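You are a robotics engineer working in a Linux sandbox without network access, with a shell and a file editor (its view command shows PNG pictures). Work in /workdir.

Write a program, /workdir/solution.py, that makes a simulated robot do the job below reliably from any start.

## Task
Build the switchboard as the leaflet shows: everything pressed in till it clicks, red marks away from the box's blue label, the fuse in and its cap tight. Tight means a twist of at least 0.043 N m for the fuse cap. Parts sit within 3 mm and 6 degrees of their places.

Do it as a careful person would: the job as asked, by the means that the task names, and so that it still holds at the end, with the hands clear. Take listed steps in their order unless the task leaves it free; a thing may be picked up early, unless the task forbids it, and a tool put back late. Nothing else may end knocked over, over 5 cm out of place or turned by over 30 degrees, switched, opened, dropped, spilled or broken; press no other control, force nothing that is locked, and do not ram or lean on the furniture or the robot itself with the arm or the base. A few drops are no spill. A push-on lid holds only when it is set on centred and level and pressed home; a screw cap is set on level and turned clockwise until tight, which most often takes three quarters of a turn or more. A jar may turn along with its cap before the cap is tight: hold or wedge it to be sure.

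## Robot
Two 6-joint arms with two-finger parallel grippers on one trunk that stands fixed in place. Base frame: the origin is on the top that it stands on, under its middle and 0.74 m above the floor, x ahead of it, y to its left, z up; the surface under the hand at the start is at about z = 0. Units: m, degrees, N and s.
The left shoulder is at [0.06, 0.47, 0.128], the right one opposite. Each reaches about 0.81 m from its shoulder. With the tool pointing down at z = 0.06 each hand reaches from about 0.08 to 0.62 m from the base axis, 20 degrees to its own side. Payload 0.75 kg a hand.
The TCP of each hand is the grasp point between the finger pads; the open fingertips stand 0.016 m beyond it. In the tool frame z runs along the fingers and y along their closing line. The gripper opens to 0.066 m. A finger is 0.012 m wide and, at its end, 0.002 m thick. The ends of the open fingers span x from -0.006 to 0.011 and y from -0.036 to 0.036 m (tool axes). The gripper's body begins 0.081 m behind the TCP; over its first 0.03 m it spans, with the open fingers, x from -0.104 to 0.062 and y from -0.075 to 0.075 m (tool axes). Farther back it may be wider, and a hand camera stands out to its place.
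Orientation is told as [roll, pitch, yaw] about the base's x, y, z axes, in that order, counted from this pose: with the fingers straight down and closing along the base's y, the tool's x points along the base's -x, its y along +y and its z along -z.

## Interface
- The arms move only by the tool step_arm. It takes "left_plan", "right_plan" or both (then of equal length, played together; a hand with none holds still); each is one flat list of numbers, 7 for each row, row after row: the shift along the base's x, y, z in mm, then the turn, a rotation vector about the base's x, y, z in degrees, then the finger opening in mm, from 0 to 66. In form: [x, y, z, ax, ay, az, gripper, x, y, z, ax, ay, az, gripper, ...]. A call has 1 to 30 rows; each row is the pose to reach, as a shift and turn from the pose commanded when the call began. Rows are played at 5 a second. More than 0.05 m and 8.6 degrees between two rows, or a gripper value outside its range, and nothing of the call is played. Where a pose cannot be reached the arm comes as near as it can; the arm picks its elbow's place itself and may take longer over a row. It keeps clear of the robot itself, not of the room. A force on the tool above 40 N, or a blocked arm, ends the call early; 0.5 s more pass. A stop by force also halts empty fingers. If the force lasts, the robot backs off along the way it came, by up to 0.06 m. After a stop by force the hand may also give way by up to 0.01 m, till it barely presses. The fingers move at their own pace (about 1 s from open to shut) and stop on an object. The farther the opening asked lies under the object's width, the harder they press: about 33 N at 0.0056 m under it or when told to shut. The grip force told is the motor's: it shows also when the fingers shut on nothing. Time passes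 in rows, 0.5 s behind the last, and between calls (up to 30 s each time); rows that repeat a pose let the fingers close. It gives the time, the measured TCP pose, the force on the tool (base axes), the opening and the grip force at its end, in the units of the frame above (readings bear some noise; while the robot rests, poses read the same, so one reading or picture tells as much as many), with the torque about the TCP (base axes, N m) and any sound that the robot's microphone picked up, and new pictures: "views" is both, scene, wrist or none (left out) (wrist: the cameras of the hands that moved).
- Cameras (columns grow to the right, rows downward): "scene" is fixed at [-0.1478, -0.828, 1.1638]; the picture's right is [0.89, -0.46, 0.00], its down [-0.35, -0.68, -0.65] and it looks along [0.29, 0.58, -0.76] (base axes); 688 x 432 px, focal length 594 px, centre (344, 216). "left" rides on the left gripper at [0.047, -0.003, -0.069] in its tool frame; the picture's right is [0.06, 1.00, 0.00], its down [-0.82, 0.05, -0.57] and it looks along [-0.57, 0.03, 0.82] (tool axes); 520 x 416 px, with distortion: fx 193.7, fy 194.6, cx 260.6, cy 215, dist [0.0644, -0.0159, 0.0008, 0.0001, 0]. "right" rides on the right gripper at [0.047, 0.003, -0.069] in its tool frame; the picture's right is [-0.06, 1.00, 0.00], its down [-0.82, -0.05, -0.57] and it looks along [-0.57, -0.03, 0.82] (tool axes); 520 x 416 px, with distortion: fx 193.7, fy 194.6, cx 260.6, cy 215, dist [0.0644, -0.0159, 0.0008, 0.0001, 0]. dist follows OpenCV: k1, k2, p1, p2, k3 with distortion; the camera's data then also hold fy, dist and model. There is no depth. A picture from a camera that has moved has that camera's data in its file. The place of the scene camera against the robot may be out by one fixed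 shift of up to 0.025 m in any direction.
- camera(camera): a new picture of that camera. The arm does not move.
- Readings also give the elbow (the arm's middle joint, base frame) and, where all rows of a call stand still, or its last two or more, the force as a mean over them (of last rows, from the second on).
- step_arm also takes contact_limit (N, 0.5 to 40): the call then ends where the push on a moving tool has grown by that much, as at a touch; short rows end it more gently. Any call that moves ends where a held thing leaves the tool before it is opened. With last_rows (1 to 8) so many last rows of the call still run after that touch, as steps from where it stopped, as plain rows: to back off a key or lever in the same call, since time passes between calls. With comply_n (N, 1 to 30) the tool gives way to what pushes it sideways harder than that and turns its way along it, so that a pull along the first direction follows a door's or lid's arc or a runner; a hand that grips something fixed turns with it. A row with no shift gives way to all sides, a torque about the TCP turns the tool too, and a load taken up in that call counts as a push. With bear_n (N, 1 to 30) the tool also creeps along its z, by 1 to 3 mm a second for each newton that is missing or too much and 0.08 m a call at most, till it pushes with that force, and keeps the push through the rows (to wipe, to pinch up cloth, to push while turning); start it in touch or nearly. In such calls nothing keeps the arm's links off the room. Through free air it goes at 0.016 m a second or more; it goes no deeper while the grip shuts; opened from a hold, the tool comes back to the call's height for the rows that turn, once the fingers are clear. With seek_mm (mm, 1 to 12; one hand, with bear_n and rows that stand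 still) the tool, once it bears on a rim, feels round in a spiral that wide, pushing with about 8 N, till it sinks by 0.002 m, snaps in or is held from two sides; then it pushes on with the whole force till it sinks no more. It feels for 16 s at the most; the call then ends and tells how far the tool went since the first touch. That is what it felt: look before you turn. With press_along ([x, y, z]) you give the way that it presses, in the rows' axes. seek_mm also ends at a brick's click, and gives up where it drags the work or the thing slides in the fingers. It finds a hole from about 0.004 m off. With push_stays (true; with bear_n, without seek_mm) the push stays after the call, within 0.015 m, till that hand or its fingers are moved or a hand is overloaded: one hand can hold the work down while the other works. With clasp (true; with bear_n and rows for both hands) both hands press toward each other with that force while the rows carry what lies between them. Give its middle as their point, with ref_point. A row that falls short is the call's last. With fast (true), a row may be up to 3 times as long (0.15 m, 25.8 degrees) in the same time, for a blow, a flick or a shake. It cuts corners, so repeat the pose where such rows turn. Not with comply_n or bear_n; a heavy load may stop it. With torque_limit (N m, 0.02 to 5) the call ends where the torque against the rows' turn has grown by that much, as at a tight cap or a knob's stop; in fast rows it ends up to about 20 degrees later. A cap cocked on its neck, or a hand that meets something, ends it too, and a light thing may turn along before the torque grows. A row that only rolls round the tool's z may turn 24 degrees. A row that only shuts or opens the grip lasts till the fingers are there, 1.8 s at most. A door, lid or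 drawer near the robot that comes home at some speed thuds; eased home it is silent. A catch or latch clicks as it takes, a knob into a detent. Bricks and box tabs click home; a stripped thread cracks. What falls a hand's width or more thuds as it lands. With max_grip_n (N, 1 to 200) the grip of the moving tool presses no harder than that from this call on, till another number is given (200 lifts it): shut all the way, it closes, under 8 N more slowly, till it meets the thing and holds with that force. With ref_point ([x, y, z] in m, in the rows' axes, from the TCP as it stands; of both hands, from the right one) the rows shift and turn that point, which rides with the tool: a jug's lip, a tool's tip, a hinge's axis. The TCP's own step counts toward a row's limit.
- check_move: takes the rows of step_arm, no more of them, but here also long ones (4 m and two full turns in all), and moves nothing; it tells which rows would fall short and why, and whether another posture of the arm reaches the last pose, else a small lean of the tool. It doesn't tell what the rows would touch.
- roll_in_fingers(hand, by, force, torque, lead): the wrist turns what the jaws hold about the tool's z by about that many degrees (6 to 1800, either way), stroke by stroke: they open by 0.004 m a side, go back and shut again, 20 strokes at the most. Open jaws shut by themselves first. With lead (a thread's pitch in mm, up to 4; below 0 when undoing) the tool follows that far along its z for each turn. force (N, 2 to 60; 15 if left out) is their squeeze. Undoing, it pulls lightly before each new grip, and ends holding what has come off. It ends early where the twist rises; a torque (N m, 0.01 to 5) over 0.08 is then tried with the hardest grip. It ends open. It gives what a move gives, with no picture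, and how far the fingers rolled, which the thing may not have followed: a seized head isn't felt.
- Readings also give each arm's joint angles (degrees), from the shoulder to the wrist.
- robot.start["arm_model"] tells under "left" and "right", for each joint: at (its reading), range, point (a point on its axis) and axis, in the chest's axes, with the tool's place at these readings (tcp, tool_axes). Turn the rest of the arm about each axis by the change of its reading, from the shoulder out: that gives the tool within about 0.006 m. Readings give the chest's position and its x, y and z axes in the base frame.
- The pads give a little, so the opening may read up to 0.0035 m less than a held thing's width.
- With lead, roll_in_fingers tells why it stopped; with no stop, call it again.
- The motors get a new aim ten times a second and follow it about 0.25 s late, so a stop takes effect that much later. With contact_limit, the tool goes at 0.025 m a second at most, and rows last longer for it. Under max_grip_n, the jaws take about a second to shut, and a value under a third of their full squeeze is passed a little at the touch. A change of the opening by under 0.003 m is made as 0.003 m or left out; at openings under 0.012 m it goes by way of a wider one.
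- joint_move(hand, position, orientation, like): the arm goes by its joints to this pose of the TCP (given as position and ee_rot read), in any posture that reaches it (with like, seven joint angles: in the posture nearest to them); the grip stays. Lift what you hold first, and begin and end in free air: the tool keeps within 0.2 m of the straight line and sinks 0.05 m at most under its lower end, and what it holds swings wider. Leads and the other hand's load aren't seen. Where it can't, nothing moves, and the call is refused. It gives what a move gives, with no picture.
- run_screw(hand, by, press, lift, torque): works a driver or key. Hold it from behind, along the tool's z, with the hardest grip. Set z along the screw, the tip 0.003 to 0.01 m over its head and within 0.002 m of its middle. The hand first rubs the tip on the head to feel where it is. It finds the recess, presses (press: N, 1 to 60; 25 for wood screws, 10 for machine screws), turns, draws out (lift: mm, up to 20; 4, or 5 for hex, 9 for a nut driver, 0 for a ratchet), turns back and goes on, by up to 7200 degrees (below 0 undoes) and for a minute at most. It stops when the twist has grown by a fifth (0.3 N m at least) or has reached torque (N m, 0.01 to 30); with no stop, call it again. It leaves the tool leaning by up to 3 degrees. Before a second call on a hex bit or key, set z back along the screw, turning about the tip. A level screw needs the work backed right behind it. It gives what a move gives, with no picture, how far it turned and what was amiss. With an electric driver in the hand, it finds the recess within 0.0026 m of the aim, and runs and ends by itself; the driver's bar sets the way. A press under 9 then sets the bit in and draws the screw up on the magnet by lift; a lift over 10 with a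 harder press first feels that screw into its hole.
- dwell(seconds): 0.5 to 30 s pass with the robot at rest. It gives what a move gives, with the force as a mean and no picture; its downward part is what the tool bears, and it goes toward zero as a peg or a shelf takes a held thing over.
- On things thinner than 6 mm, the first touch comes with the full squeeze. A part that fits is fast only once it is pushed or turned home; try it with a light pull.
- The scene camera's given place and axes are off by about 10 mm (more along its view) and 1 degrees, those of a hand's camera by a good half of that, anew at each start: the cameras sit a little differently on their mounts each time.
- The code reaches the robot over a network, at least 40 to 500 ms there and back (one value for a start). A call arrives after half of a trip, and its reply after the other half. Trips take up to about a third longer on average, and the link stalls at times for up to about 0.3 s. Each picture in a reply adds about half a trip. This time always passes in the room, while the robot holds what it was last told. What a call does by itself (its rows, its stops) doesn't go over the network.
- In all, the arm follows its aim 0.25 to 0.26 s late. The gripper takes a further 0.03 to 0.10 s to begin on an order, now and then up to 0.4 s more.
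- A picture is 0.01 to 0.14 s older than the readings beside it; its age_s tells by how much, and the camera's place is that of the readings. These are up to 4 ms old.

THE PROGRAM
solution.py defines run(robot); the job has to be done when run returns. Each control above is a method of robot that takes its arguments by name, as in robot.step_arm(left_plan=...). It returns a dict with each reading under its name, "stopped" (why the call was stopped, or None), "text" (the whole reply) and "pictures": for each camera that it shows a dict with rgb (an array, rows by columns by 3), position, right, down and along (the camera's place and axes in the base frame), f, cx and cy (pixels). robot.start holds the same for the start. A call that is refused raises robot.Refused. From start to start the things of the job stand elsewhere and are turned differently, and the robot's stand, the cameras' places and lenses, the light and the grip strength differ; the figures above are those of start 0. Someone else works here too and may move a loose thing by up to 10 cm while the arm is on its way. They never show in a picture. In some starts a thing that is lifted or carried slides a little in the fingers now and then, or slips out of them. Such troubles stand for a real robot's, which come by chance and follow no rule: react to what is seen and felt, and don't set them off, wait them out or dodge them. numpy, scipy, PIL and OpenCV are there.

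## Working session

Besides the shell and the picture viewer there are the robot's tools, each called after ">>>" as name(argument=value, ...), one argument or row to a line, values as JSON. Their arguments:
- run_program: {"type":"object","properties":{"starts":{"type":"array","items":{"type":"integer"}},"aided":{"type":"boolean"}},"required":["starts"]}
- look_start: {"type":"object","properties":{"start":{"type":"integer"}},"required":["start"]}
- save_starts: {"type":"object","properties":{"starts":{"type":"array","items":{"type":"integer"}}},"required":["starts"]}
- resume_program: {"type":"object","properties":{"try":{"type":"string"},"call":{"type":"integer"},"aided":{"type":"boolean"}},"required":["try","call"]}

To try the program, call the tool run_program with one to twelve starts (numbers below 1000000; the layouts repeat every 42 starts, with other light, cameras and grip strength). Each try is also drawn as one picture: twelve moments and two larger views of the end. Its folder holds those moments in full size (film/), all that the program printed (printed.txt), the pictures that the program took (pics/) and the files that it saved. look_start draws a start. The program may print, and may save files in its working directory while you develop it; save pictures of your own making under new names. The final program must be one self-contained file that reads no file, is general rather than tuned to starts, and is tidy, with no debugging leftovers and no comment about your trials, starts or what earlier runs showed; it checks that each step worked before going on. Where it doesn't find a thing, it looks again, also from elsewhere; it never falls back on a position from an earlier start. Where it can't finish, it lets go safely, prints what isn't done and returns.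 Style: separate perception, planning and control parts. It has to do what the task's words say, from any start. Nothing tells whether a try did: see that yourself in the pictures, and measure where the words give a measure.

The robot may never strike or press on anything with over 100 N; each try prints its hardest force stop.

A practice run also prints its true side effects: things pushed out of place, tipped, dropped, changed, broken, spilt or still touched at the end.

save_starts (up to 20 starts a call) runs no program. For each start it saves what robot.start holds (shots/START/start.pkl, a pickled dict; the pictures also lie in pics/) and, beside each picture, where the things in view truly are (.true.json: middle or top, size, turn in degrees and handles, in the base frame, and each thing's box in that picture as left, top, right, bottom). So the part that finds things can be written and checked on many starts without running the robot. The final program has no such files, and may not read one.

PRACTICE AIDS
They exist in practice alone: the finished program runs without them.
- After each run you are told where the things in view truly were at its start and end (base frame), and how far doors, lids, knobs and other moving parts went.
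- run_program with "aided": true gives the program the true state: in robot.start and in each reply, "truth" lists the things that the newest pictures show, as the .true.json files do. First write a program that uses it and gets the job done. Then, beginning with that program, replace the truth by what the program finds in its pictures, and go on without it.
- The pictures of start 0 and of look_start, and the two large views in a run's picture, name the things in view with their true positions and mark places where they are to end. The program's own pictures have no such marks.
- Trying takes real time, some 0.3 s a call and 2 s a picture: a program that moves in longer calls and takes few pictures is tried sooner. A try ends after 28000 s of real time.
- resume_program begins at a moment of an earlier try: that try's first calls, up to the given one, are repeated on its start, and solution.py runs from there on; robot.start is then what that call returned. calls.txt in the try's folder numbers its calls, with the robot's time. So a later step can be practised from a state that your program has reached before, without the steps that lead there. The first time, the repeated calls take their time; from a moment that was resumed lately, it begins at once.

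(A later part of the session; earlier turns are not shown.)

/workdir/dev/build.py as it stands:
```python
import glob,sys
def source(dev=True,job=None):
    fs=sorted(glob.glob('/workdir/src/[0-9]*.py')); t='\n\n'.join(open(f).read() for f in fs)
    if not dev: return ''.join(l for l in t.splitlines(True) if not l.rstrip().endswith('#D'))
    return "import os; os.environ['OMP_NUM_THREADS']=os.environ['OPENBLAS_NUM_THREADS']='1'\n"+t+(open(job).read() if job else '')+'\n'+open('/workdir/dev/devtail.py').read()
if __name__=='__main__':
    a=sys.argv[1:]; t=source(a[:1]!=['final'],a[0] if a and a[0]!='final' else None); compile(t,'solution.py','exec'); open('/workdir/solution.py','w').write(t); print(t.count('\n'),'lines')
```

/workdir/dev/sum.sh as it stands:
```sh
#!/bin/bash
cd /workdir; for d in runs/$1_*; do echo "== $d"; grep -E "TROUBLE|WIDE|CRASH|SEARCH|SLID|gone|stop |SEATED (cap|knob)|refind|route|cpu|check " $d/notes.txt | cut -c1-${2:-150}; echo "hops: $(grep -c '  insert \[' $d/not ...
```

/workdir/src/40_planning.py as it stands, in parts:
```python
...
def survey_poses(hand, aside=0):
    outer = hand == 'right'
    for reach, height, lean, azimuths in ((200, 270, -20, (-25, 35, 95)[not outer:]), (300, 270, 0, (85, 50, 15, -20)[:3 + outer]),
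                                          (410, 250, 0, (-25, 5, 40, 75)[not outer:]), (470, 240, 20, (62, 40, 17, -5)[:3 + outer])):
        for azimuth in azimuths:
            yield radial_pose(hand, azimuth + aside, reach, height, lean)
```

>>> run_program(
  starts=[360,361,362,363,364,365,366,367,368,369],
)

```text
start 360: the program ran to its end; ended at 0 s after 0 calls; force stops 0; side effects: none; picture: runs/054_start360/film.png
truly, at the start (base frame, m): switchboard box middle [0.345, -0.051, 0.02], turned -2.0 degrees; cartridge fuse middle [0.277, -0.341, 0.021], turned -88.0 degrees; switch module middle [0.406, 0.086, 0.011], turned 139.0 degrees; socket module middle [0.53, -0.262, 0.016], turned 7.0 degrees; switch module middle [0.285, 0.189, 0.011], turned -19.0 degrees; socket module middle [0.2, -0.243, 0.016], turned -79.0 degrees; fuse holder module middle [0.296, 0.104, 0.011], turned 45.0 degrees; pilot light module middle [0.236, 0.352, 0.01], turned 50.0 degrees; switch module middle [0.122, 0.128, 0.011], turned -117.0 degrees; bell push module middle [0.193, -0.034, 0.01], turned 62.0 degrees; fan regulator module middle [0.398, -0.461, 0.021], turned -5.0 degrees; regulator knob middle [0.313, -0.218, 0.008], turned 171.0 degrees; fuse cap middle [0.148, 0.028, 0.009], turned 70.0 degrees; cover frame middle [0.396, 0.334, 0.004], turned -129.0 degrees; cover frame middle [0.408, -0.245, 0.004], turned 77.0 degrees; fuse block middle [0.277, -0.341, 0.008], turned -88.0 degrees
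truly, at the end (base frame, m): switchboard box middle [0.345, -0.051, 0.02], turned -2.0 degrees; cartridge fuse middle [0.277, -0.341, 0.021], turned -88.0 degrees; switch module middle [0.406, 0.086, 0.011], turned 139.0 degrees; socket module middle [0.53, -0.262, 0.016], turned 7.0 degrees; switch module middle [0.285, 0.189, 0.011], turned -19.0 degrees; socket module middle [0.2, -0.243, 0.016], turned -79.0 degrees; fuse holder module middle [0.296, 0.104, 0.011], turned 45.0 degrees; pilot light module middle [0.236, 0.352, 0.01], turned 50.0 degrees; switch module middle [0.122, 0.128, 0.011], turned -117.0 degrees; bell push module middle [0.193, -0.034, 0.01], turned 62.0 degrees; fan regulator module middle [0.398, -0.461, 0.021], turned -5.0 degrees; regulator knob middle [0.313, -0.218, 0.008], turned 171.0 degrees; fuse cap middle [0.148, 0.028, 0.009], turned 70.0 degrees; cover frame middle [0.396, 0.334, 0.004], turned -129.0 degrees; cover frame middle [0.408, -0.245, 0.004], turned 77.0 degrees; fuse block middle [0.277, -0.341, 0.008], turned -88.0 degrees
Traceback (most recent call last):
  File "solution.py", line 2777, in run
    try: _run(Tap(robot))
         ~~~~^^^^^^^^^^^^
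  File "solution.py", line 2725, in run
    job.work(list(job.steps()))
    ~~~~~~~~^^^^^^^^^^^^^^^^^^^
  File "solution.py", line 2688, in work
    trouble = self.persist(step)
  File "solution.py", line 2720, in persist
    return _persist(self, step)
  File "solution.py", line 2669, in persist
    step()
    ~~~~^^
  File "solution.py", line 2083, in survey
    self.calibrate(hand)
    ~~~~~~~~~~~~~~^^^^^^
  File "solution.py", line 2068, in calibrate
    for place in (None, PARKED[hand], *survey_poses(hand)[:3]):
                                       ~~~~~~~~~~~~~~~~~~^^^^
TypeError: 'generator' object is not subscriptable

start 361: the program ran to its end; ended at 0 s after 0 calls; force stops 0; side effects: none; picture: runs/054_start361/film.png
truly, at the start (base frame, m): switchboard box middle [0.393, 0.108, 0.02], turned -178.0 degrees; cartridge fuse middle [0.43, -0.265, 0.021], turned -54.0 degrees; switch module middle [0.567, 0.27, 0.011], turned -25.0 degrees; socket module middle [0.317, -0.425, 0.016], turned 121.0 degrees; switch module middle [0.282, 0.322, 0.011], turned -54.0 degrees; socket module middle [0.239, -0.191, 0.016], turned -98.0 degrees; fuse holder module middle [0.125, 0.27, 0.011], turned 76.0 degrees; pilot light module middle [0.155, -0.024, 0.01], turned 19.0 degrees; switch module middle [0.255, 0.419, 0.011], turned 52.0 degrees; bell push module middle [0.211, 0.13, 0.01], turned -13.0 degrees; fan regulator module middle [0.197, -0.36, 0.021], turned 46.0 degrees; regulator knob middle [0.305, -0.06, 0.008], turned -133.0 degrees; fuse cap middle [0.336, -0.13, 0.009], turned 9.0 degrees; cover frame middle [0.439, 0.311, 0.004], turned -48.0 degrees; cover frame middle [0.476, -0.102, 0.004], turned 105.0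 degrees; fuse block middle [0.43, -0.265, 0.008], turned -54.0 degrees
truly, at the end (base frame, m): switchboard box middle [0.393, 0.108, 0.02], turned -178.0 degrees; cartridge fuse middle [0.43, -0.265, 0.021], turned -54.0 degrees; switch module middle [0.567, 0.27, 0.011], turned -25.0 degrees; socket module middle [0.317, -0.425, 0.016], turned 121.0 degrees; switch module middle [0.282, 0.322, 0.011], turned -54.0 degrees; socket module middle [0.239, -0.191, 0.016], turned -98.0 degrees; fuse holder module middle [0.125, 0.27, 0.011], turned 76.0 degrees; pilot light module middle [0.155, -0.024, 0.01], turned 19.0 degrees; switch module middle [0.255, 0.419, 0.011], turned 52.0 degrees; bell push module middle [0.211, 0.13, 0.01], turned -13.0 degrees; fan regulator module middle [0.197, -0.36, 0.021], turned 46.0 degrees; regulator knob middle [0.305, -0.06, 0.008], turned -133.0 degrees; fuse cap middle [0.336, -0.13, 0.009], turned 9.0 degrees; cover frame middle [0.439, 0.311, 0.004], turned -48.0 degrees; cover frame middle [0.476, -0.102, 0.004], turned 105.0 degrees; fuse block middle [0.43, -0.265, 0.008], turned -54.0 degrees
Traceback (most recent call last):
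  File "solution.py", line 2777, in run
    try: _run(Tap(robot))
         ~~~~^^^^^^^^^^^^
  File "solution.py", line 2725, in run
    job.work(list(job.steps()))
    ~~~~~~~~^^^^^^^^^^^^^^^^^^^
  File "solution.py", line 2688, in work
    trouble = self.persist(step)
  File "solution.py", line 2720, in persist
    return _persist(self, step)
  File "solution.py", line 2669, in persist
    step()
    ~~~~^^
  File "solution.py", line 2083, in survey
    self.calibrate(hand)
    ~~~~~~~~~~~~~~^^^^^^
  File "solution.py", line 2068, in calibrate
    for place in (None, PARKED[hand], *survey_poses(hand)[:3]):
                                       ~~~~~~~~~~~~~~~~~~^^^^
TypeError: 'generator' object is not subscriptable

start 362: the program ran to its end; ended at 0 s after 0 calls; force stops 0; side effects: none; picture: runs/054_start362/film.png
truly, at the start (base frame, m): switchboard box middle [0.348, -0.002, 0.02], turned -91.0 degrees; cartridge fuse middle [0.367, -0.254, 0.021], turned -70.0 degrees; switch module middle [0.293, 0.309, 0.011], turned 29.0 degrees; socket module middle [0.317, -0.435, 0.016], turned -44.0 degrees; switch module middle [0.16, 0.017, 0.011], turned -22.0 degrees; socket module middle [0.107, -0.287, 0.016], turned 37.0 degrees; fuse holder module middle [0.36, -0.169, 0.011], turned 1.0 degrees; pilot light module middle [0.53, 0.276, 0.01], turned 129.0 degrees; switch module middle [0.428, 0.339, 0.011], turned -66.0 degrees; bell push module middle [0.162, 0.303, 0.01], turned 85.0 degrees; fan regulator module middle [0.218, -0.089, 0.021], turned -28.0 degrees; regulator knob middle [0.28, -0.261, 0.008], turned 82.0 degrees; fuse cap middle [0.234, -0.165, 0.009], turned 34.0 degrees; cover frame middle [0.505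, -0.016, 0.004], turned -90.0 degrees; cover frame middle [0.484, -0.219, 0.004], turned 54.0 degrees; fuse block middle [0.367, -0.254, 0.008], turned -70.0 degrees
truly, at the end (base frame, m): switchboard box middle [0.348, -0.002, 0.02], turned -91.0 degrees; cartridge fuse middle [0.367, -0.254, 0.021], turned -70.0 degrees; switch module middle [0.293, 0.309, 0.011], turned 29.0 degrees; socket module middle [0.317, -0.435, 0.016], turned -44.0 degrees; switch module middle [0.16, 0.017, 0.011], turned -22.0 degrees; socket module middle [0.107, -0.287, 0.016], turned 37.0 degrees; fuse holder module middle [0.36, -0.169, 0.011], turned 1.0 degrees; pilot light module middle [0.53, 0.276, 0.01], turned 129.0 degrees; switch module middle [0.428, 0.339, 0.011], turned -66.0 degrees; bell push module middle [0.162, 0.303, 0.01], turned 85.0 degrees; fan regulator module middle [0.218, -0.089, 0.021], turned -28.0 degrees; regulator knob middle [0.28, -0.261, 0.008], turned 82.0 degrees; fuse cap middle [0.234, -0.165, 0.009], turned 34.0 degrees; cover frame middle [0.505, -0.016, 0.004], turned -90.0 degrees; cover frame middle [0.484, -0.219, 0.004], turned 54.0 degrees; fuse block middle [0.367, -0.254, 0.008], turned -70.0 degrees
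Traceback (most recent call last):
  File "solution.py", line 2777, in run
    try: _run(Tap(robot))
         ~~~~^^^^^^^^^^^^
  File "solution.py", line 2725, in run
    job.work(list(job.steps()))
    ~~~~~~~~^^^^^^^^^^^^^^^^^^^
  File "solution.py", line 2688, in work
    trouble = self.persist(step)
  File "solution.py", line 2720, in persist
    return _persist(self, step)
  File "solution.py", line 2669, in persist
    step()
    ~~~~^^
  File "solution.py", line 2083, in survey
    self.calibrate(hand)
    ~~~~~~~~~~~~~~^^^^^^
  File "solution.py", line 2068, in calibrate
    for place in (None, PARKED[hand], *survey_poses(hand)[:3]):
                                       ~~~~~~~~~~~~~~~~~~^^^^
TypeError: 'generator' object is not subscriptable

start 363: the program ran to its end; ended at 0 s after 0 calls; force stops 0; side effects: none; picture: runs/054_start363/film.png
truly, at the start (base frame, m): switchboard box middle [0.31, -0.05, 0.02], turned -90.0 degrees; switch module middle [0.305, 0.222, 0.011], turned 129.0 degrees; socket module middle [0.16, 0.123, 0.016], turned -1.0 degrees; switch module middle [0.167, -0.014, 0.011], turned -2.0 degrees; socket module middle [0.47, -0.168, 0.016], turned 99.0 degrees; fuse holder module middle [0.196, 0.36, 0.011], turned 83.0 degrees; pilot light module middle [0.463, -0.096, 0.01], turned -138.0 degrees; switch module middle [0.208, 0.267, 0.011], turned 2.0 degrees; bell push module middle [0.364, 0.123, 0.01], turned 176.0 degrees; fan regulator module middle [0.096, -0.259, 0.021], turned 87.0 degrees; regulator knob middle [0.149, -0.088, 0.008], turned -99.0 degrees; fuse cap middle [0.205, -0.337, 0.009], turned -119.0 degrees; cover frame middle [0.449, 0.192, 0.004], turned -80.0 degrees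; cover frame middle [0.382, -0.292, 0.004], turned 36.0 degrees; fuse block middle [0.231, -0.271, 0.008], turned -120.0 degrees; switchboard leaflet middle [0.619, -0.045, 0.133], turned -90.0 degrees
truly, at the end (base frame, m): switchboard box middle [0.31, -0.05, 0.02], turned -90.0 degrees; switch module middle [0.305, 0.222, 0.011], turned 129.0 degrees; socket module middle [0.16, 0.123, 0.016], turned -1.0 degrees; switch module middle [0.167, -0.014, 0.011], turned -2.0 degrees; socket module middle [0.47, -0.168, 0.016], turned 99.0 degrees; fuse holder module middle [0.196, 0.36, 0.011], turned 83.0 degrees; pilot light module middle [0.463, -0.096, 0.01], turned -138.0 degrees; switch module middle [0.208, 0.267, 0.011], turned 2.0 degrees; bell push module middle [0.364, 0.123, 0.01], turned 176.0 degrees; fan regulator module middle [0.096, -0.259, 0.021], turned 87.0 degrees; regulator knob middle [0.149, -0.088, 0.008], turned -99.0 degrees; fuse cap middle [0.205, -0.337, 0.009], turned -119.0 degrees; cover frame middle [0.449, 0.192, 0.004], turned -80.0 degrees; cover frame middle [0.382, -0.292, 0.004], turned 36.0 degrees; fuse block middle [0.231, -0.271, 0.008], turned -120.0 degrees; switchboard leaflet middle [0.619, -0.045, 0.133], turned -90.0 degrees
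Traceback (most recent call last):
  File "solution.py", line 2777, in run
    try: _run(Tap(robot))
         ~~~~^^^^^^^^^^^^
  File "solution.py", line 2725, in run
    job.work(list(job.steps()))
    ~~~~~~~~^^^^^^^^^^^^^^^^^^^
  File "solution.py", line 2688, in work
    trouble = self.persist(step)
  File "solution.py", line 2720, in persist
    return _persist(self, step)
  File "solution.py", line 2669, in persist
    step()
    ~~~~^^
  File "solution.py", line 2083, in survey
    self.calibrate(hand)
    ~~~~~~~~~~~~~~^^^^^^
  File "solution.py", line 2068, in calibrate
    for place in (None, PARKED[hand], *survey_poses(hand)[:3]):
                                       ~~~~~~~~~~~~~~~~~~^^^^
TypeError: 'generator' object is not subscriptable

start 364: the program ran to its end; ended at 0 s after 0 calls; force stops 0; side effects: none; picture: runs/054_start364/film.png
truly, at the start (base frame, m): switchboard box middle [0.397, -0.009, 0.02], turned -91.0 degrees; cartridge fuse middle [0.262, -0.261, 0.021], turned -125.0 degrees; socket module middle [0.349, -0.173, 0.016], turned -171.0 degrees; switch module middle [0.465, 0.162, 0.011], turned -112.0 degrees; socket module middle [0.456, -0.372, 0.016], turned 174.0 degrees; fuse holder module middle [0.346, 0.177, 0.011], turned 36.0 degrees; pilot light module middle [0.269, -0.019, 0.01], turned -109.0 degrees; switch module middle [0.179, 0.038, 0.011], turned 17.0 degrees; bell push module middle [0.227, 0.149, 0.01], turned 113.0 degrees; fan regulator module middle [0.144, -0.136, 0.021], turned 78.0 degrees; regulator knob middle [0.397, -0.438, 0.008], turned 161.0 degrees; fuse cap middle [0.488, -0.171, 0.009], turned -74.0 degrees; cover frame middle [0.389, 0.33, 0.004], turned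 171.0 degrees; cover frame middle [0.599, -0.253, 0.004], turned -13.0 degrees; fuse block middle [0.262, -0.261, 0.008], turned -125.0 degrees; switchboard leaflet middle [0.633, 0.037, 0.133], turned -89.0 degrees
truly, at the end (base frame, m): switchboard box middle [0.397, -0.009, 0.02], turned -91.0 degrees; cartridge fuse middle [0.262, -0.261, 0.021], turned -125.0 degrees; socket module middle [0.349, -0.173, 0.016], turned -171.0 degrees; switch module middle [0.465, 0.162, 0.011], turned -112.0 degrees; socket module middle [0.456, -0.372, 0.016], turned 174.0 degrees; fuse holder module middle [0.346, 0.177, 0.011], turned 36.0 degrees; pilot light module middle [0.269, -0.019, 0.01], turned -109.0 degrees; switch module middle [0.179, 0.038, 0.011], turned 17.0 degrees; bell push module middle [0.227, 0.149, 0.01], turned 113.0 degrees; fan regulator module middle [0.144, -0.136, 0.021], turned 78.0 degrees; regulator knob middle [0.397, -0.438, 0.008], turned 161.0 degrees; fuse cap middle [0.488, -0.171, 0.009], turned -74.0 degrees; cover frame middle [0.389, 0.33, 0.004], turned 171.0 degrees; cover frame middle [0.599, -0.253, 0.004], turned -13.0 degrees; fuse block middle [0.262, -0.261, 0.008], turned -125.0 degrees; switchboard leaflet middle [0.633, 0.037, 0.133], turned -89.0 degrees
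Traceback (most recent call last):
  File "solution.py", line 2777, in run
    try: _run(Tap(robot))
         ~~~~^^^^^^^^^^^^
  File "solution.py", line 2725, in run
    job.work(list(job.steps()))
    ~~~~~~~~^^^^^^^^^^^^^^^^^^^
  File "solution.py", line 2688, in work
    trouble = self.persist(step)
  File "solution.py", line 2720, in persist
    return _persist(self, step)
  File "solution.py", line 2669, in persist
    step()
    ~~~~^^
  File "solution.py", line 2083, in survey
    self.calibrate(hand)
    ~~~~~~~~~~~~~~^^^^^^
  File "solution.py", line 2068, in calibrate
    for place in (None, PARKED[hand], *survey_poses(hand)[:3]):
                                       ~~~~~~~~~~~~~~~~~~^^^^
TypeError: 'generator' object is not subscriptable

start 365: the program ran to its end; ended at 0 s after 0 calls; force stops 0; side effects: none; picture: runs/054_start365/film.png
truly, at the start (base frame, m): switchboard box middle [0.337, -0.069, 0.02], turned -7.0 degrees; cartridge fuse middle [0.236, -0.275, 0.021], turned -119.0 degrees; switch module middle [0.082, 0.087, 0.011], turned 70.0 degrees; socket module middle [0.059, -0.28, 0.016], turned 34.0 degrees; switch module middle [0.317, 0.21, 0.011], turned -163.0 degrees; socket module middle [0.456, -0.409, 0.016], turned 159.0 degrees; fuse holder module middle [0.149, -0.142, 0.011], turned 174.0 degrees; pilot light module middle [0.168, 0.231, 0.01], turned -154.0 degrees; switch module middle [0.194, 0.062, 0.011], turned -78.0 degrees; bell push module middle [0.281, 0.123, 0.01], turned -91.0 degrees; fan regulator module middle [0.221, -0.378, 0.021], turned 123.0 degrees; regulator knob middle [0.205, -0.447, 0.008], turned 100.0 degrees; fuse cap middle [0.483, -0.339, 0.009], turned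 -25.0 degrees; cover frame middle [0.437, 0.185, 0.004], turned 81.0 degrees; cover frame middle [0.358, -0.285, 0.004], turned -39.0 degrees; lamp oil bowl middle [0.33, 0.465, 0.012], turned -90.0 degrees
truly, at the end (base frame, m): switchboard box middle [0.337, -0.069, 0.02], turned -7.0 degrees; cartridge fuse middle [0.236, -0.275, 0.021], turned -119.0 degrees; switch module middle [0.082, 0.087, 0.011], turned 70.0 degrees; socket module middle [0.059, -0.28, 0.016], turned 34.0 degrees; switch module middle [0.317, 0.21, 0.011], turned -163.0 degrees; socket module middle [0.456, -0.409, 0.016], turned 159.0 degrees; fuse holder module middle [0.149, -0.142, 0.011], turned 174.0 degrees; pilot light module middle [0.168, 0.231, 0.01], turned -154.0 degrees; switch module middle [0.194, 0.062, 0.011], turned -78.0 degrees; bell push module middle [0.281, 0.123, 0.01], turned -91.0 degrees; fan regulator module middle [0.221, -0.378, 0.021], turned 123.0 degrees; regulator knob middle [0.205, -0.447, 0.008], turned 100.0 degrees; fuse cap middle [0.483, -0.339, 0.009], turned -25.0 degrees; cover frame middle [0.437, 0.185, 0.004], turned 81.0 degrees; cover frame middle [0.358, -0.285, 0.004], turned -39.0 degrees; lamp oil bowl middle [0.33, 0.465, 0.012], turned -90.0 degrees
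Traceback (most recent call last):
  File "solution.py", line 2777, in run
    try: _run(Tap(robot))
         ~~~~^^^^^^^^^^^^
  File "solution.py", line 2725, in run
    job.work(list(job.steps()))
    ~~~~~~~~^^^^^^^^^^^^^^^^^^^
  File "solution.py", line 2688, in work
    trouble = self.persist(step)
  File "solution.py", line 2720, in persist
    return _persist(self, step)
  File "solution.py", line 2669, in persist
    step()
    ~~~~^^
  File "solution.py", line 2083, in survey
    self.calibrate(hand)
    ~~~~~~~~~~~~~~^^^^^^
  File "solution.py", line 2068, in calibrate
    for place in (None, PARKED[hand], *survey_poses(hand)[:3]):
                                       ~~~~~~~~~~~~~~~~~~^^^^
TypeError: 'generator' object is not subscriptable

start 366: the program ran to its end; ended at 0 s after 0 calls; force stops 0; side effects: none; picture: runs/054_start366/film.png
truly, at the start (base frame, m): switchboard box middle [0.361, -0.008, 0.02], turned -91.0 degrees; cartridge fuse middle [0.391, -0.22, 0.021], turned -80.0 degrees; switch module middle [0.455, 0.334, 0.011], turned 5.0 degrees; socket module middle [0.497, -0.051, 0.016], turned 140.0 degrees; switch module middle [0.492, 0.027, 0.011], turned -36.0 degrees; socket module middle [0.295, -0.207, 0.016], turned -16.0 degrees; fuse holder module middle [0.266, 0.217, 0.011], turned -107.0 degrees; pilot light module middle [0.231, 0.033, 0.01], turned -5.0 degrees; switch module middle [0.557, 0.338, 0.011], turned 7.0 degrees; bell push module middle [0.31, 0.409, 0.01], turned -53.0 degrees; fan regulator module middle [0.132, -0.119, 0.021], turned 76.0 degrees; regulator knob middle [0.459, -0.206, 0.008], turned 43.0 degrees; fuse cap middle [0.199, -0.143, 0.009], turned -94.0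 degrees; cover frame middle [0.383, 0.214, 0.004], turned -178.0 degrees; cover frame middle [0.491, -0.368, 0.004], turned 121.0 degrees; fuse block middle [0.391, -0.22, 0.008], turned -80.0 degrees
truly, at the end (base frame, m): switchboard box middle [0.361, -0.008, 0.02], turned -91.0 degrees; cartridge fuse middle [0.391, -0.22, 0.021], turned -80.0 degrees; switch module middle [0.455, 0.334, 0.011], turned 5.0 degrees; socket module middle [0.497, -0.051, 0.016], turned 140.0 degrees; switch module middle [0.492, 0.027, 0.011], turned -36.0 degrees; socket module middle [0.295, -0.207, 0.016], turned -16.0 degrees; fuse holder module middle [0.266, 0.217, 0.011], turned -107.0 degrees; pilot light module middle [0.231, 0.033, 0.01], turned -5.0 degrees; switch module middle [0.557, 0.338, 0.011], turned 7.0 degrees; bell push module middle [0.31, 0.409, 0.01], turned -53.0 degrees; fan regulator module middle [0.132, -0.119, 0.021], turned 76.0 degrees; regulator knob middle [0.459, -0.206, 0.008], turned 43.0 degrees; fuse cap middle [0.199, -0.143, 0.009], turned -94.0 degrees; cover frame middle [0.383, 0.214, 0.004], turned -178.0 degrees; cover frame middle [0.491, -0.368, 0.004], turned 121.0 degrees; fuse block middle [0.391, -0.22, 0.008], turned -80.0 degrees
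Traceback (most recent call last):
  File "solution.py", line 2777, in run
    try: _run(Tap(robot))
         ~~~~^^^^^^^^^^^^
  File "solution.py", line 2725, in run
    job.work(list(job.steps()))
    ~~~~~~~~^^^^^^^^^^^^^^^^^^^
  File "solution.py", line 2688, in work
    trouble = self.persist(step)
  File "solution.py", line 2720, in persist
    return _persist(self, step)
  File "solution.py", line 2669, in persist
    step()
    ~~~~^^
  File "solution.py", line 2083, in survey
    self.calibrate(hand)
    ~~~~~~~~~~~~~~^^^^^^
  File "solution.py", line 2068, in calibrate
    for place in (None, PARKED[hand], *survey_poses(hand)[:3]):
                                       ~~~~~~~~~~~~~~~~~~^^^^
TypeError: 'generator' object is not subscriptable

start 367: the program ran to its end; ended at 0 s after 0 calls; force stops 0; side effects: none; picture: runs/054_start367/film.png
truly, at the start (base frame, m): switchboard box middle [0.258, -0.1, 0.02], turned 132.0 degrees; cartridge fuse middle [0.381, -0.414, 0.021], turned -93.0 degrees; switch module middle [0.346, 0.179, 0.011], turned -106.0 degrees; socket module middle [0.254, -0.276, 0.016], turned -27.0 degrees; switch module middle [0.483, 0.184, 0.011], turned 137.0 degrees; socket module middle [0.256, -0.46, 0.016], turned -178.0 degrees; fuse holder module middle [0.326, 0.089, 0.011], turned -109.0 degrees; pilot light module middle [0.278, 0.278, 0.01], turned -161.0 degrees; switch module middle [0.206, 0.233, 0.011], turned -87.0 degrees; bell push module middle [0.528, 0.251, 0.01], turned -8.0 degrees; fan regulator module middle [0.129, -0.325, 0.021], turned 34.0 degrees; regulator knob middle [0.472, -0.094, 0.008], turned -38.0 degrees; fuse cap middle [0.09, -0.213, 0.009], turned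 25.0 degrees; cover frame middle [0.484, 0.041, 0.004], turned 103.0 degrees; cover frame middle [0.467, -0.236, 0.004], turned 129.0 degrees; fuse block middle [0.381, -0.414, 0.008], turned -93.0 degrees
truly, at the end (base frame, m): switchboard box middle [0.258, -0.1, 0.02], turned 132.0 degrees; cartridge fuse middle [0.381, -0.414, 0.021], turned -93.0 degrees; switch module middle [0.346, 0.179, 0.011], turned -106.0 degrees; socket module middle [0.254, -0.276, 0.016], turned -27.0 degrees; switch module middle [0.483, 0.184, 0.011], turned 137.0 degrees; socket module middle [0.256, -0.46, 0.016], turned -178.0 degrees; fuse holder module middle [0.326, 0.089, 0.011], turned -109.0 degrees; pilot light module middle [0.278, 0.278, 0.01], turned -161.0 degrees; switch module middle [0.206, 0.233, 0.011], turned -87.0 degrees; bell push module middle [0.528, 0.251, 0.01], turned -8.0 degrees; fan regulator module middle [0.129, -0.325, 0.021], turned 34.0 degrees; regulator knob middle [0.472, -0.094, 0.008], turned -38.0 degrees; fuse cap middle [0.09, -0.213, 0.009], turned 25.0 degrees; cover frame middle [0.484, 0.041, 0.004], turned 103.0 degrees; cover frame middle [0.467, -0.236, 0.004], turned 129.0 degrees; fuse block middle [0.381, -0.414, 0.008], turned -93.0 degrees
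Traceback (most recent call last):
  File "solution.py", line 2777, in run
    try: _run(Tap(robot))
         ~~~~^^^^^^^^^^^^
  File "solution.py", line 2725, in run
    job.work(list(job.steps()))
    ~~~~~~~~^^^^^^^^^^^^^^^^^^^
  File "solution.py", line 2688, in work
    trouble = self.persist(step)
  File "solution.py", line 2720, in persist
    return _persist(self, step)
  File "solution.py", line 2669, in persist
    step()
    ~~~~^^
  File "solution.py", line 2083, in survey
    self.calibrate(hand)
    ~~~~~~~~~~~~~~^^^^^^
  File "solution.py", line 2068, in calibrate
    for place in (None, PARKED[hand], *survey_poses(hand)[:3]):
                                       ~~~~~~~~~~~~~~~~~~^^^^
TypeError: 'generator' object is not subscriptable

start 368: the program ran to its end; ended at 0 s after 0 calls; force stops 0; side effects: none; picture: runs/054_start368/film.png
truly, at the start (base frame, m): switchboard box middle [0.35, -0.238, 0.02], turned -82.0 degrees; cartridge fuse middle [0.473, -0.446, 0.021], turned -110.0 degrees; switch module middle [0.522, -0.241, 0.011], turned -157.0 degrees; socket module middle [0.164, -0.202, 0.016], turned 107.0 degrees; switch module middle [0.296, 0.064, 0.011], turned -103.0 degrees; socket module middle [0.519, -0.372, 0.016], turned -170.0 degrees; fuse holder module middle [0.518, -0.131, 0.011], turned 164.0 degrees; pilot light module middle [0.186, -0.12, 0.01], turned 169.0 degrees; switch module middle [0.196, -0.008, 0.011], turned -59.0 degrees; bell push module middle [0.359, -0.063, 0.01], turned 144.0 degrees; fan regulator module middle [0.268, -0.454, 0.021], turned 11.0 degrees; regulator knob middle [0.157, -0.33, 0.008], turned -169.0 degrees; fuse cap middle [0.272, -0.383, 0.009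], turned 148.0 degrees; cover frame middle [0.424, 0.074, 0.004], turned 28.0 degrees; cover frame middle [0.146, -0.609, 0.004], turned 39.0 degrees; lamp finial middle [0.4, 0.425, 0.024], turned -90.0 degrees
truly, at the end (base frame, m): switchboard box middle [0.35, -0.238, 0.02], turned -82.0 degrees; cartridge fuse middle [0.473, -0.446, 0.021], turned -110.0 degrees; switch module middle [0.522, -0.241, 0.011], turned -157.0 degrees; socket module middle [0.164, -0.202, 0.016], turned 107.0 degrees; switch module middle [0.296, 0.064, 0.011], turned -103.0 degrees; socket module middle [0.519, -0.372, 0.016], turned -170.0 degrees; fuse holder module middle [0.518, -0.131, 0.011], turned 164.0 degrees; pilot light module middle [0.186, -0.12, 0.01], turned 169.0 degrees; switch module middle [0.196, -0.008, 0.011], turned -59.0 degrees; bell push module middle [0.359, -0.063, 0.01], turned 144.0 degrees; fan regulator module middle [0.268, -0.454, 0.021], turned 11.0 degrees; regulator knob middle [0.157, -0.33, 0.008], turned -169.0 degrees; fuse cap middle [0.272, -0.383, 0.009], turned 148.0 degrees; cover frame middle [0.424, 0.074, 0.004], turned 28.0 degrees; cover frame middle [0.146, -0.609, 0.004], turned 39.0 degrees; lamp finial middle [0.4, 0.425, 0.024], turned -90.0 degrees
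Traceback (most recent call last):
  File "solution.py", line 2777, in run
    try: _run(Tap(robot))
         ~~~~^^^^^^^^^^^^
  File "solution.py", line 2725, in run
    job.work(list(job.steps()))
    ~~~~~~~~^^^^^^^^^^^^^^^^^^^
  File "solution.py", line 2688, in work
    trouble = self.persist(step)
  File "solution.py", line 2720, in persist
    return _persist(self, step)
  File "solution.py", line 2669, in persist
    step()
    ~~~~^^
  File "solution.py", line 2083, in survey
    self.calibrate(hand)
    ~~~~~~~~~~~~~~^^^^^^
  File "solution.py", line 2068, in calibrate
    for place in (None, PARKED[hand], *survey_poses(hand)[:3]):
                                       ~~~~~~~~~~~~~~~~~~^^^^
TypeError: 'generator' object is not subscriptable

start 369: the program ran to its end; ended at 0 s after 0 calls; force stops 0; side effects: none; picture: runs/054_start369/film.png
truly, at the start (base frame, m): switchboard box middle [0.394, -0.023, 0.02], turned -179.0 degrees; cartridge fuse middle [0.432, -0.279, 0.021], turned -96.0 degrees; switch module middle [0.266, -0.216, 0.011], turned 125.0 degrees; socket module middle [0.352, -0.231, 0.016], turned -103.0 degrees; switch module middle [0.202, 0.337, 0.011], turned -120.0 degrees; socket module middle [0.243, -0.054, 0.016], turned -165.0 degrees; fuse holder module middle [0.265, 0.057, 0.011], turned 178.0 degrees; pilot light module middle [0.31, 0.346, 0.01], turned -1.0 degrees; switch module middle [0.135, 0.052, 0.011], turned -139.0 degrees; bell push module middle [0.39, 0.267, 0.01], turned -30.0 degrees; fan regulator module middle [0.457, -0.367, 0.021], turned 20.0 degrees; regulator knob middle [0.346, -0.157, 0.008], turned 44.0 degrees; fuse cap middle [0.132, -0.238, 0.009], turned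 -67.0 degrees; cover frame middle [0.313, 0.137, 0.004], turned 9.0 degrees; cover frame middle [0.2, -0.502, 0.004], turned 111.0 degrees; fuse block middle [0.432, -0.279, 0.008], turned -96.0 degrees
truly, at the end (base frame, m): switchboard box middle [0.394, -0.023, 0.02], turned -179.0 degrees; cartridge fuse middle [0.432, -0.279, 0.021], turned -96.0 degrees; switch module middle [0.266, -0.216, 0.011], turned 125.0 degrees; socket module middle [0.352, -0.231, 0.016], turned -103.0 degrees; switch module middle [0.202, 0.337, 0.011], turned -120.0 degrees; socket module middle [0.243, -0.054, 0.016], turned -165.0 degrees; fuse holder module middle [0.265, 0.057, 0.011], turned 178.0 degrees; pilot light module middle [0.31, 0.346, 0.01], turned -1.0 degrees; switch module middle [0.135, 0.052, 0.011], turned -139.0 degrees; bell push module middle [0.39, 0.267, 0.01], turned -30.0 degrees; fan regulator module middle [0.457, -0.367, 0.021], turned 20.0 degrees; regulator knob middle [0.346, -0.157, 0.008], turned 44.0 degrees; fuse cap middle [0.132, -0.238, 0.009], turned -67.0 degrees; cover frame middle [0.313, 0.137, 0.004], turned 9.0 degrees; cover frame middle [0.2, -0.502, 0.004], turned 111.0 degrees; fuse block middle [0.432, -0.279, 0.008], turned -96.0 degrees
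Traceback (most recent call last):
  File "solution.py", line 2777, in run
    try: _run(Tap(robot))
         ~~~~^^^^^^^^^^^^
  File "solution.py", line 2725, in run
    job.work(list(job.steps()))
    ~~~~~~~~^^^^^^^^^^^^^^^^^^^
  File "solution.py", line 2688, in work
    trouble = self.persist(step)
  File "solution.py", line 2720, in persist
    return _persist(self, step)
  File "solution.py", line 2669, in persist
    step()
    ~~~~^^
  File "solution.py", line 2083, in survey
    self.calibrate(hand)
    ~~~~~~~~~~~~~~^^^^^^
  File "solution.py", line 2068, in calibrate
    for place in (None, PARKED[hand], *survey_poses(hand)[:3]):
                                       ~~~~~~~~~~~~~~~~~~^^^^
TypeError: 'generator' object is not subscriptable
```

```bash
cd /workdir && dev/e <<'E'
sub(S, "*survey_poses(hand)[:3]):", "*itertools.islice(survey_poses(hand), 3)):")
E
python dev/build.py dev/x_drop2.py
```

```text
2786 lines
```

>>> run_program(
  starts=[360],
)

```text
start 360: the program ran to its end; ended at 2386 s after 1280 calls; force stops 0; side effects: none; picture: runs/055_start360/film.png
truly, at the start (base frame, m): switchboard box middle [0.345, -0.051, 0.02], turned -2.0 degrees; cartridge fuse middle [0.277, -0.341, 0.021], turned -88.0 degrees; switch module middle [0.406, 0.086, 0.011], turned 139.0 degrees; socket module middle [0.53, -0.262, 0.016], turned 7.0 degrees; switch module middle [0.285, 0.189, 0.011], turned -19.0 degrees; socket module middle [0.2, -0.243, 0.016], turned -79.0 degrees; fuse holder module middle [0.296, 0.104, 0.011], turned 45.0 degrees; pilot light module middle [0.236, 0.352, 0.01], turned 50.0 degrees; switch module middle [0.122, 0.128, 0.011], turned -117.0 degrees; bell push module middle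 [0.193, -0.034, 0.01], turned 62.0 degrees; fan regulator module middle [0.398, -0.461, 0.021], turned -5.0 degrees; regulator knob middle [0.313, -0.218, 0.008], turned 171.0 degrees; fuse cap middle [0.148, 0.028, 0.009], turned 70.0 degrees; cover frame middle [0.396, 0.334, 0.004], turned -129.0 degrees; cover frame middle [0.408, -0.245, 0.004], turned 77.0 degrees; fuse block middle [0.277, -0.341, 0.008], turned -88.0 degrees
truly, at the end (base frame, m): switchboard box middle [0.346, -0.058, 0.02], turned -6.0 degrees; cartridge fuse middle [0.286, -0.091, 0.045], turned 18.0 degrees; switch module middle [0.331, -0.096, 0.036], turned -6.0 degrees; socket module middle [0.327, -0.017, 0.034], turned -6.0 degrees; switch module middle [0.294, -0.013, 0.036], turned -6.0 degrees; socket module middle [0.395, -0.024, 0.034], turned -6.0 degrees; fuse holder module middle [0.286, -0.091, 0.036], turned -6.0 degrees; pilot light module middle [0.308, -0.094, 0.034], turned 174.0 degrees; switch module middle [0.361, -0.021, 0.035], turned -6.0 degrees; bell push module middle [0.353, -0.098, 0.035], turned -6.0 degrees; fan regulator module middle [0.387, -0.101, 0.039], turned -6.0 degrees; regulator knob middle [0.387, -0.101, 0.058], turned -7.0 degrees; fuse cap middle [0.286, -0.091, 0.058], turned 28.0 degrees; cover frame middle [0.342, -0.097, 0.044], turned 174.0 degrees; cover frame middle [0.35, -0.019, 0.044], turned 174.0 degrees; lamp oil bowl middle [0.33, 0.515, 0.012], turned -90.0 degrees
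```

```bash
cd /workdir; dev/sum.sh 055 | grep "==\|TROUBLE"; grep -h "DROP\|plugged\|FALLEN\|mount\|SEARCH" runs/055_*/notes.txt | cut -c1-170
```

```text
== runs/055_start360
[791 p175] TROUBLE the fuse slipped out of the fingers
[851 p191] TROUBLE the fuse cap slipped out of the fingers
[6 p3] left mount [ 4.49  4.88 -4.68] 0.96
[14 p6] right mount [  9.65   3.53 -10.13] 0.97
[788 p175] DROP fuse [ 302. -263.  140.] in box [ -37. -212.  140.]
[791 p175]   SEARCH fuse [ 308.71 -228.51    0.  ] [[514.0, 172.0, 17.0], [346.0, 39.0, 12.0], [208.0, -250.0, 22.0], [126.0, 132.0, 19.0], [556.0, -118.0, 22.0], [554.0,
[800 p178]   FALLEN? fuse 3 0.41 0.94 middle [ 300.4  -264.07   19.49] tilt 1.88
[810 p182]   FALLEN? fuse 7 0.67 0.90 middle [ 301.02 -263.66   16.97] tilt 2.85
[836 p188]   plugged? 3.32 66.37
[848 p191] DROP fuse cap [252. -46.  87.] in box [-95.   2.  87.]
[851 p191]   SEARCH fuse cap [271.25 -63.09   0.  ] [[514.0, 172.0, 17.0], [299.0, -261.0, 4.0], [349.0, 39.0, 12.0], [208.0, -250.0, 22.0], [126.0, 132.0, 19.0], [148.0,
[864 p194]   FALLEN? fuse cap 3 0.98 0.61 middle [246.43 -34.29  11.91] tilt 90.00
```

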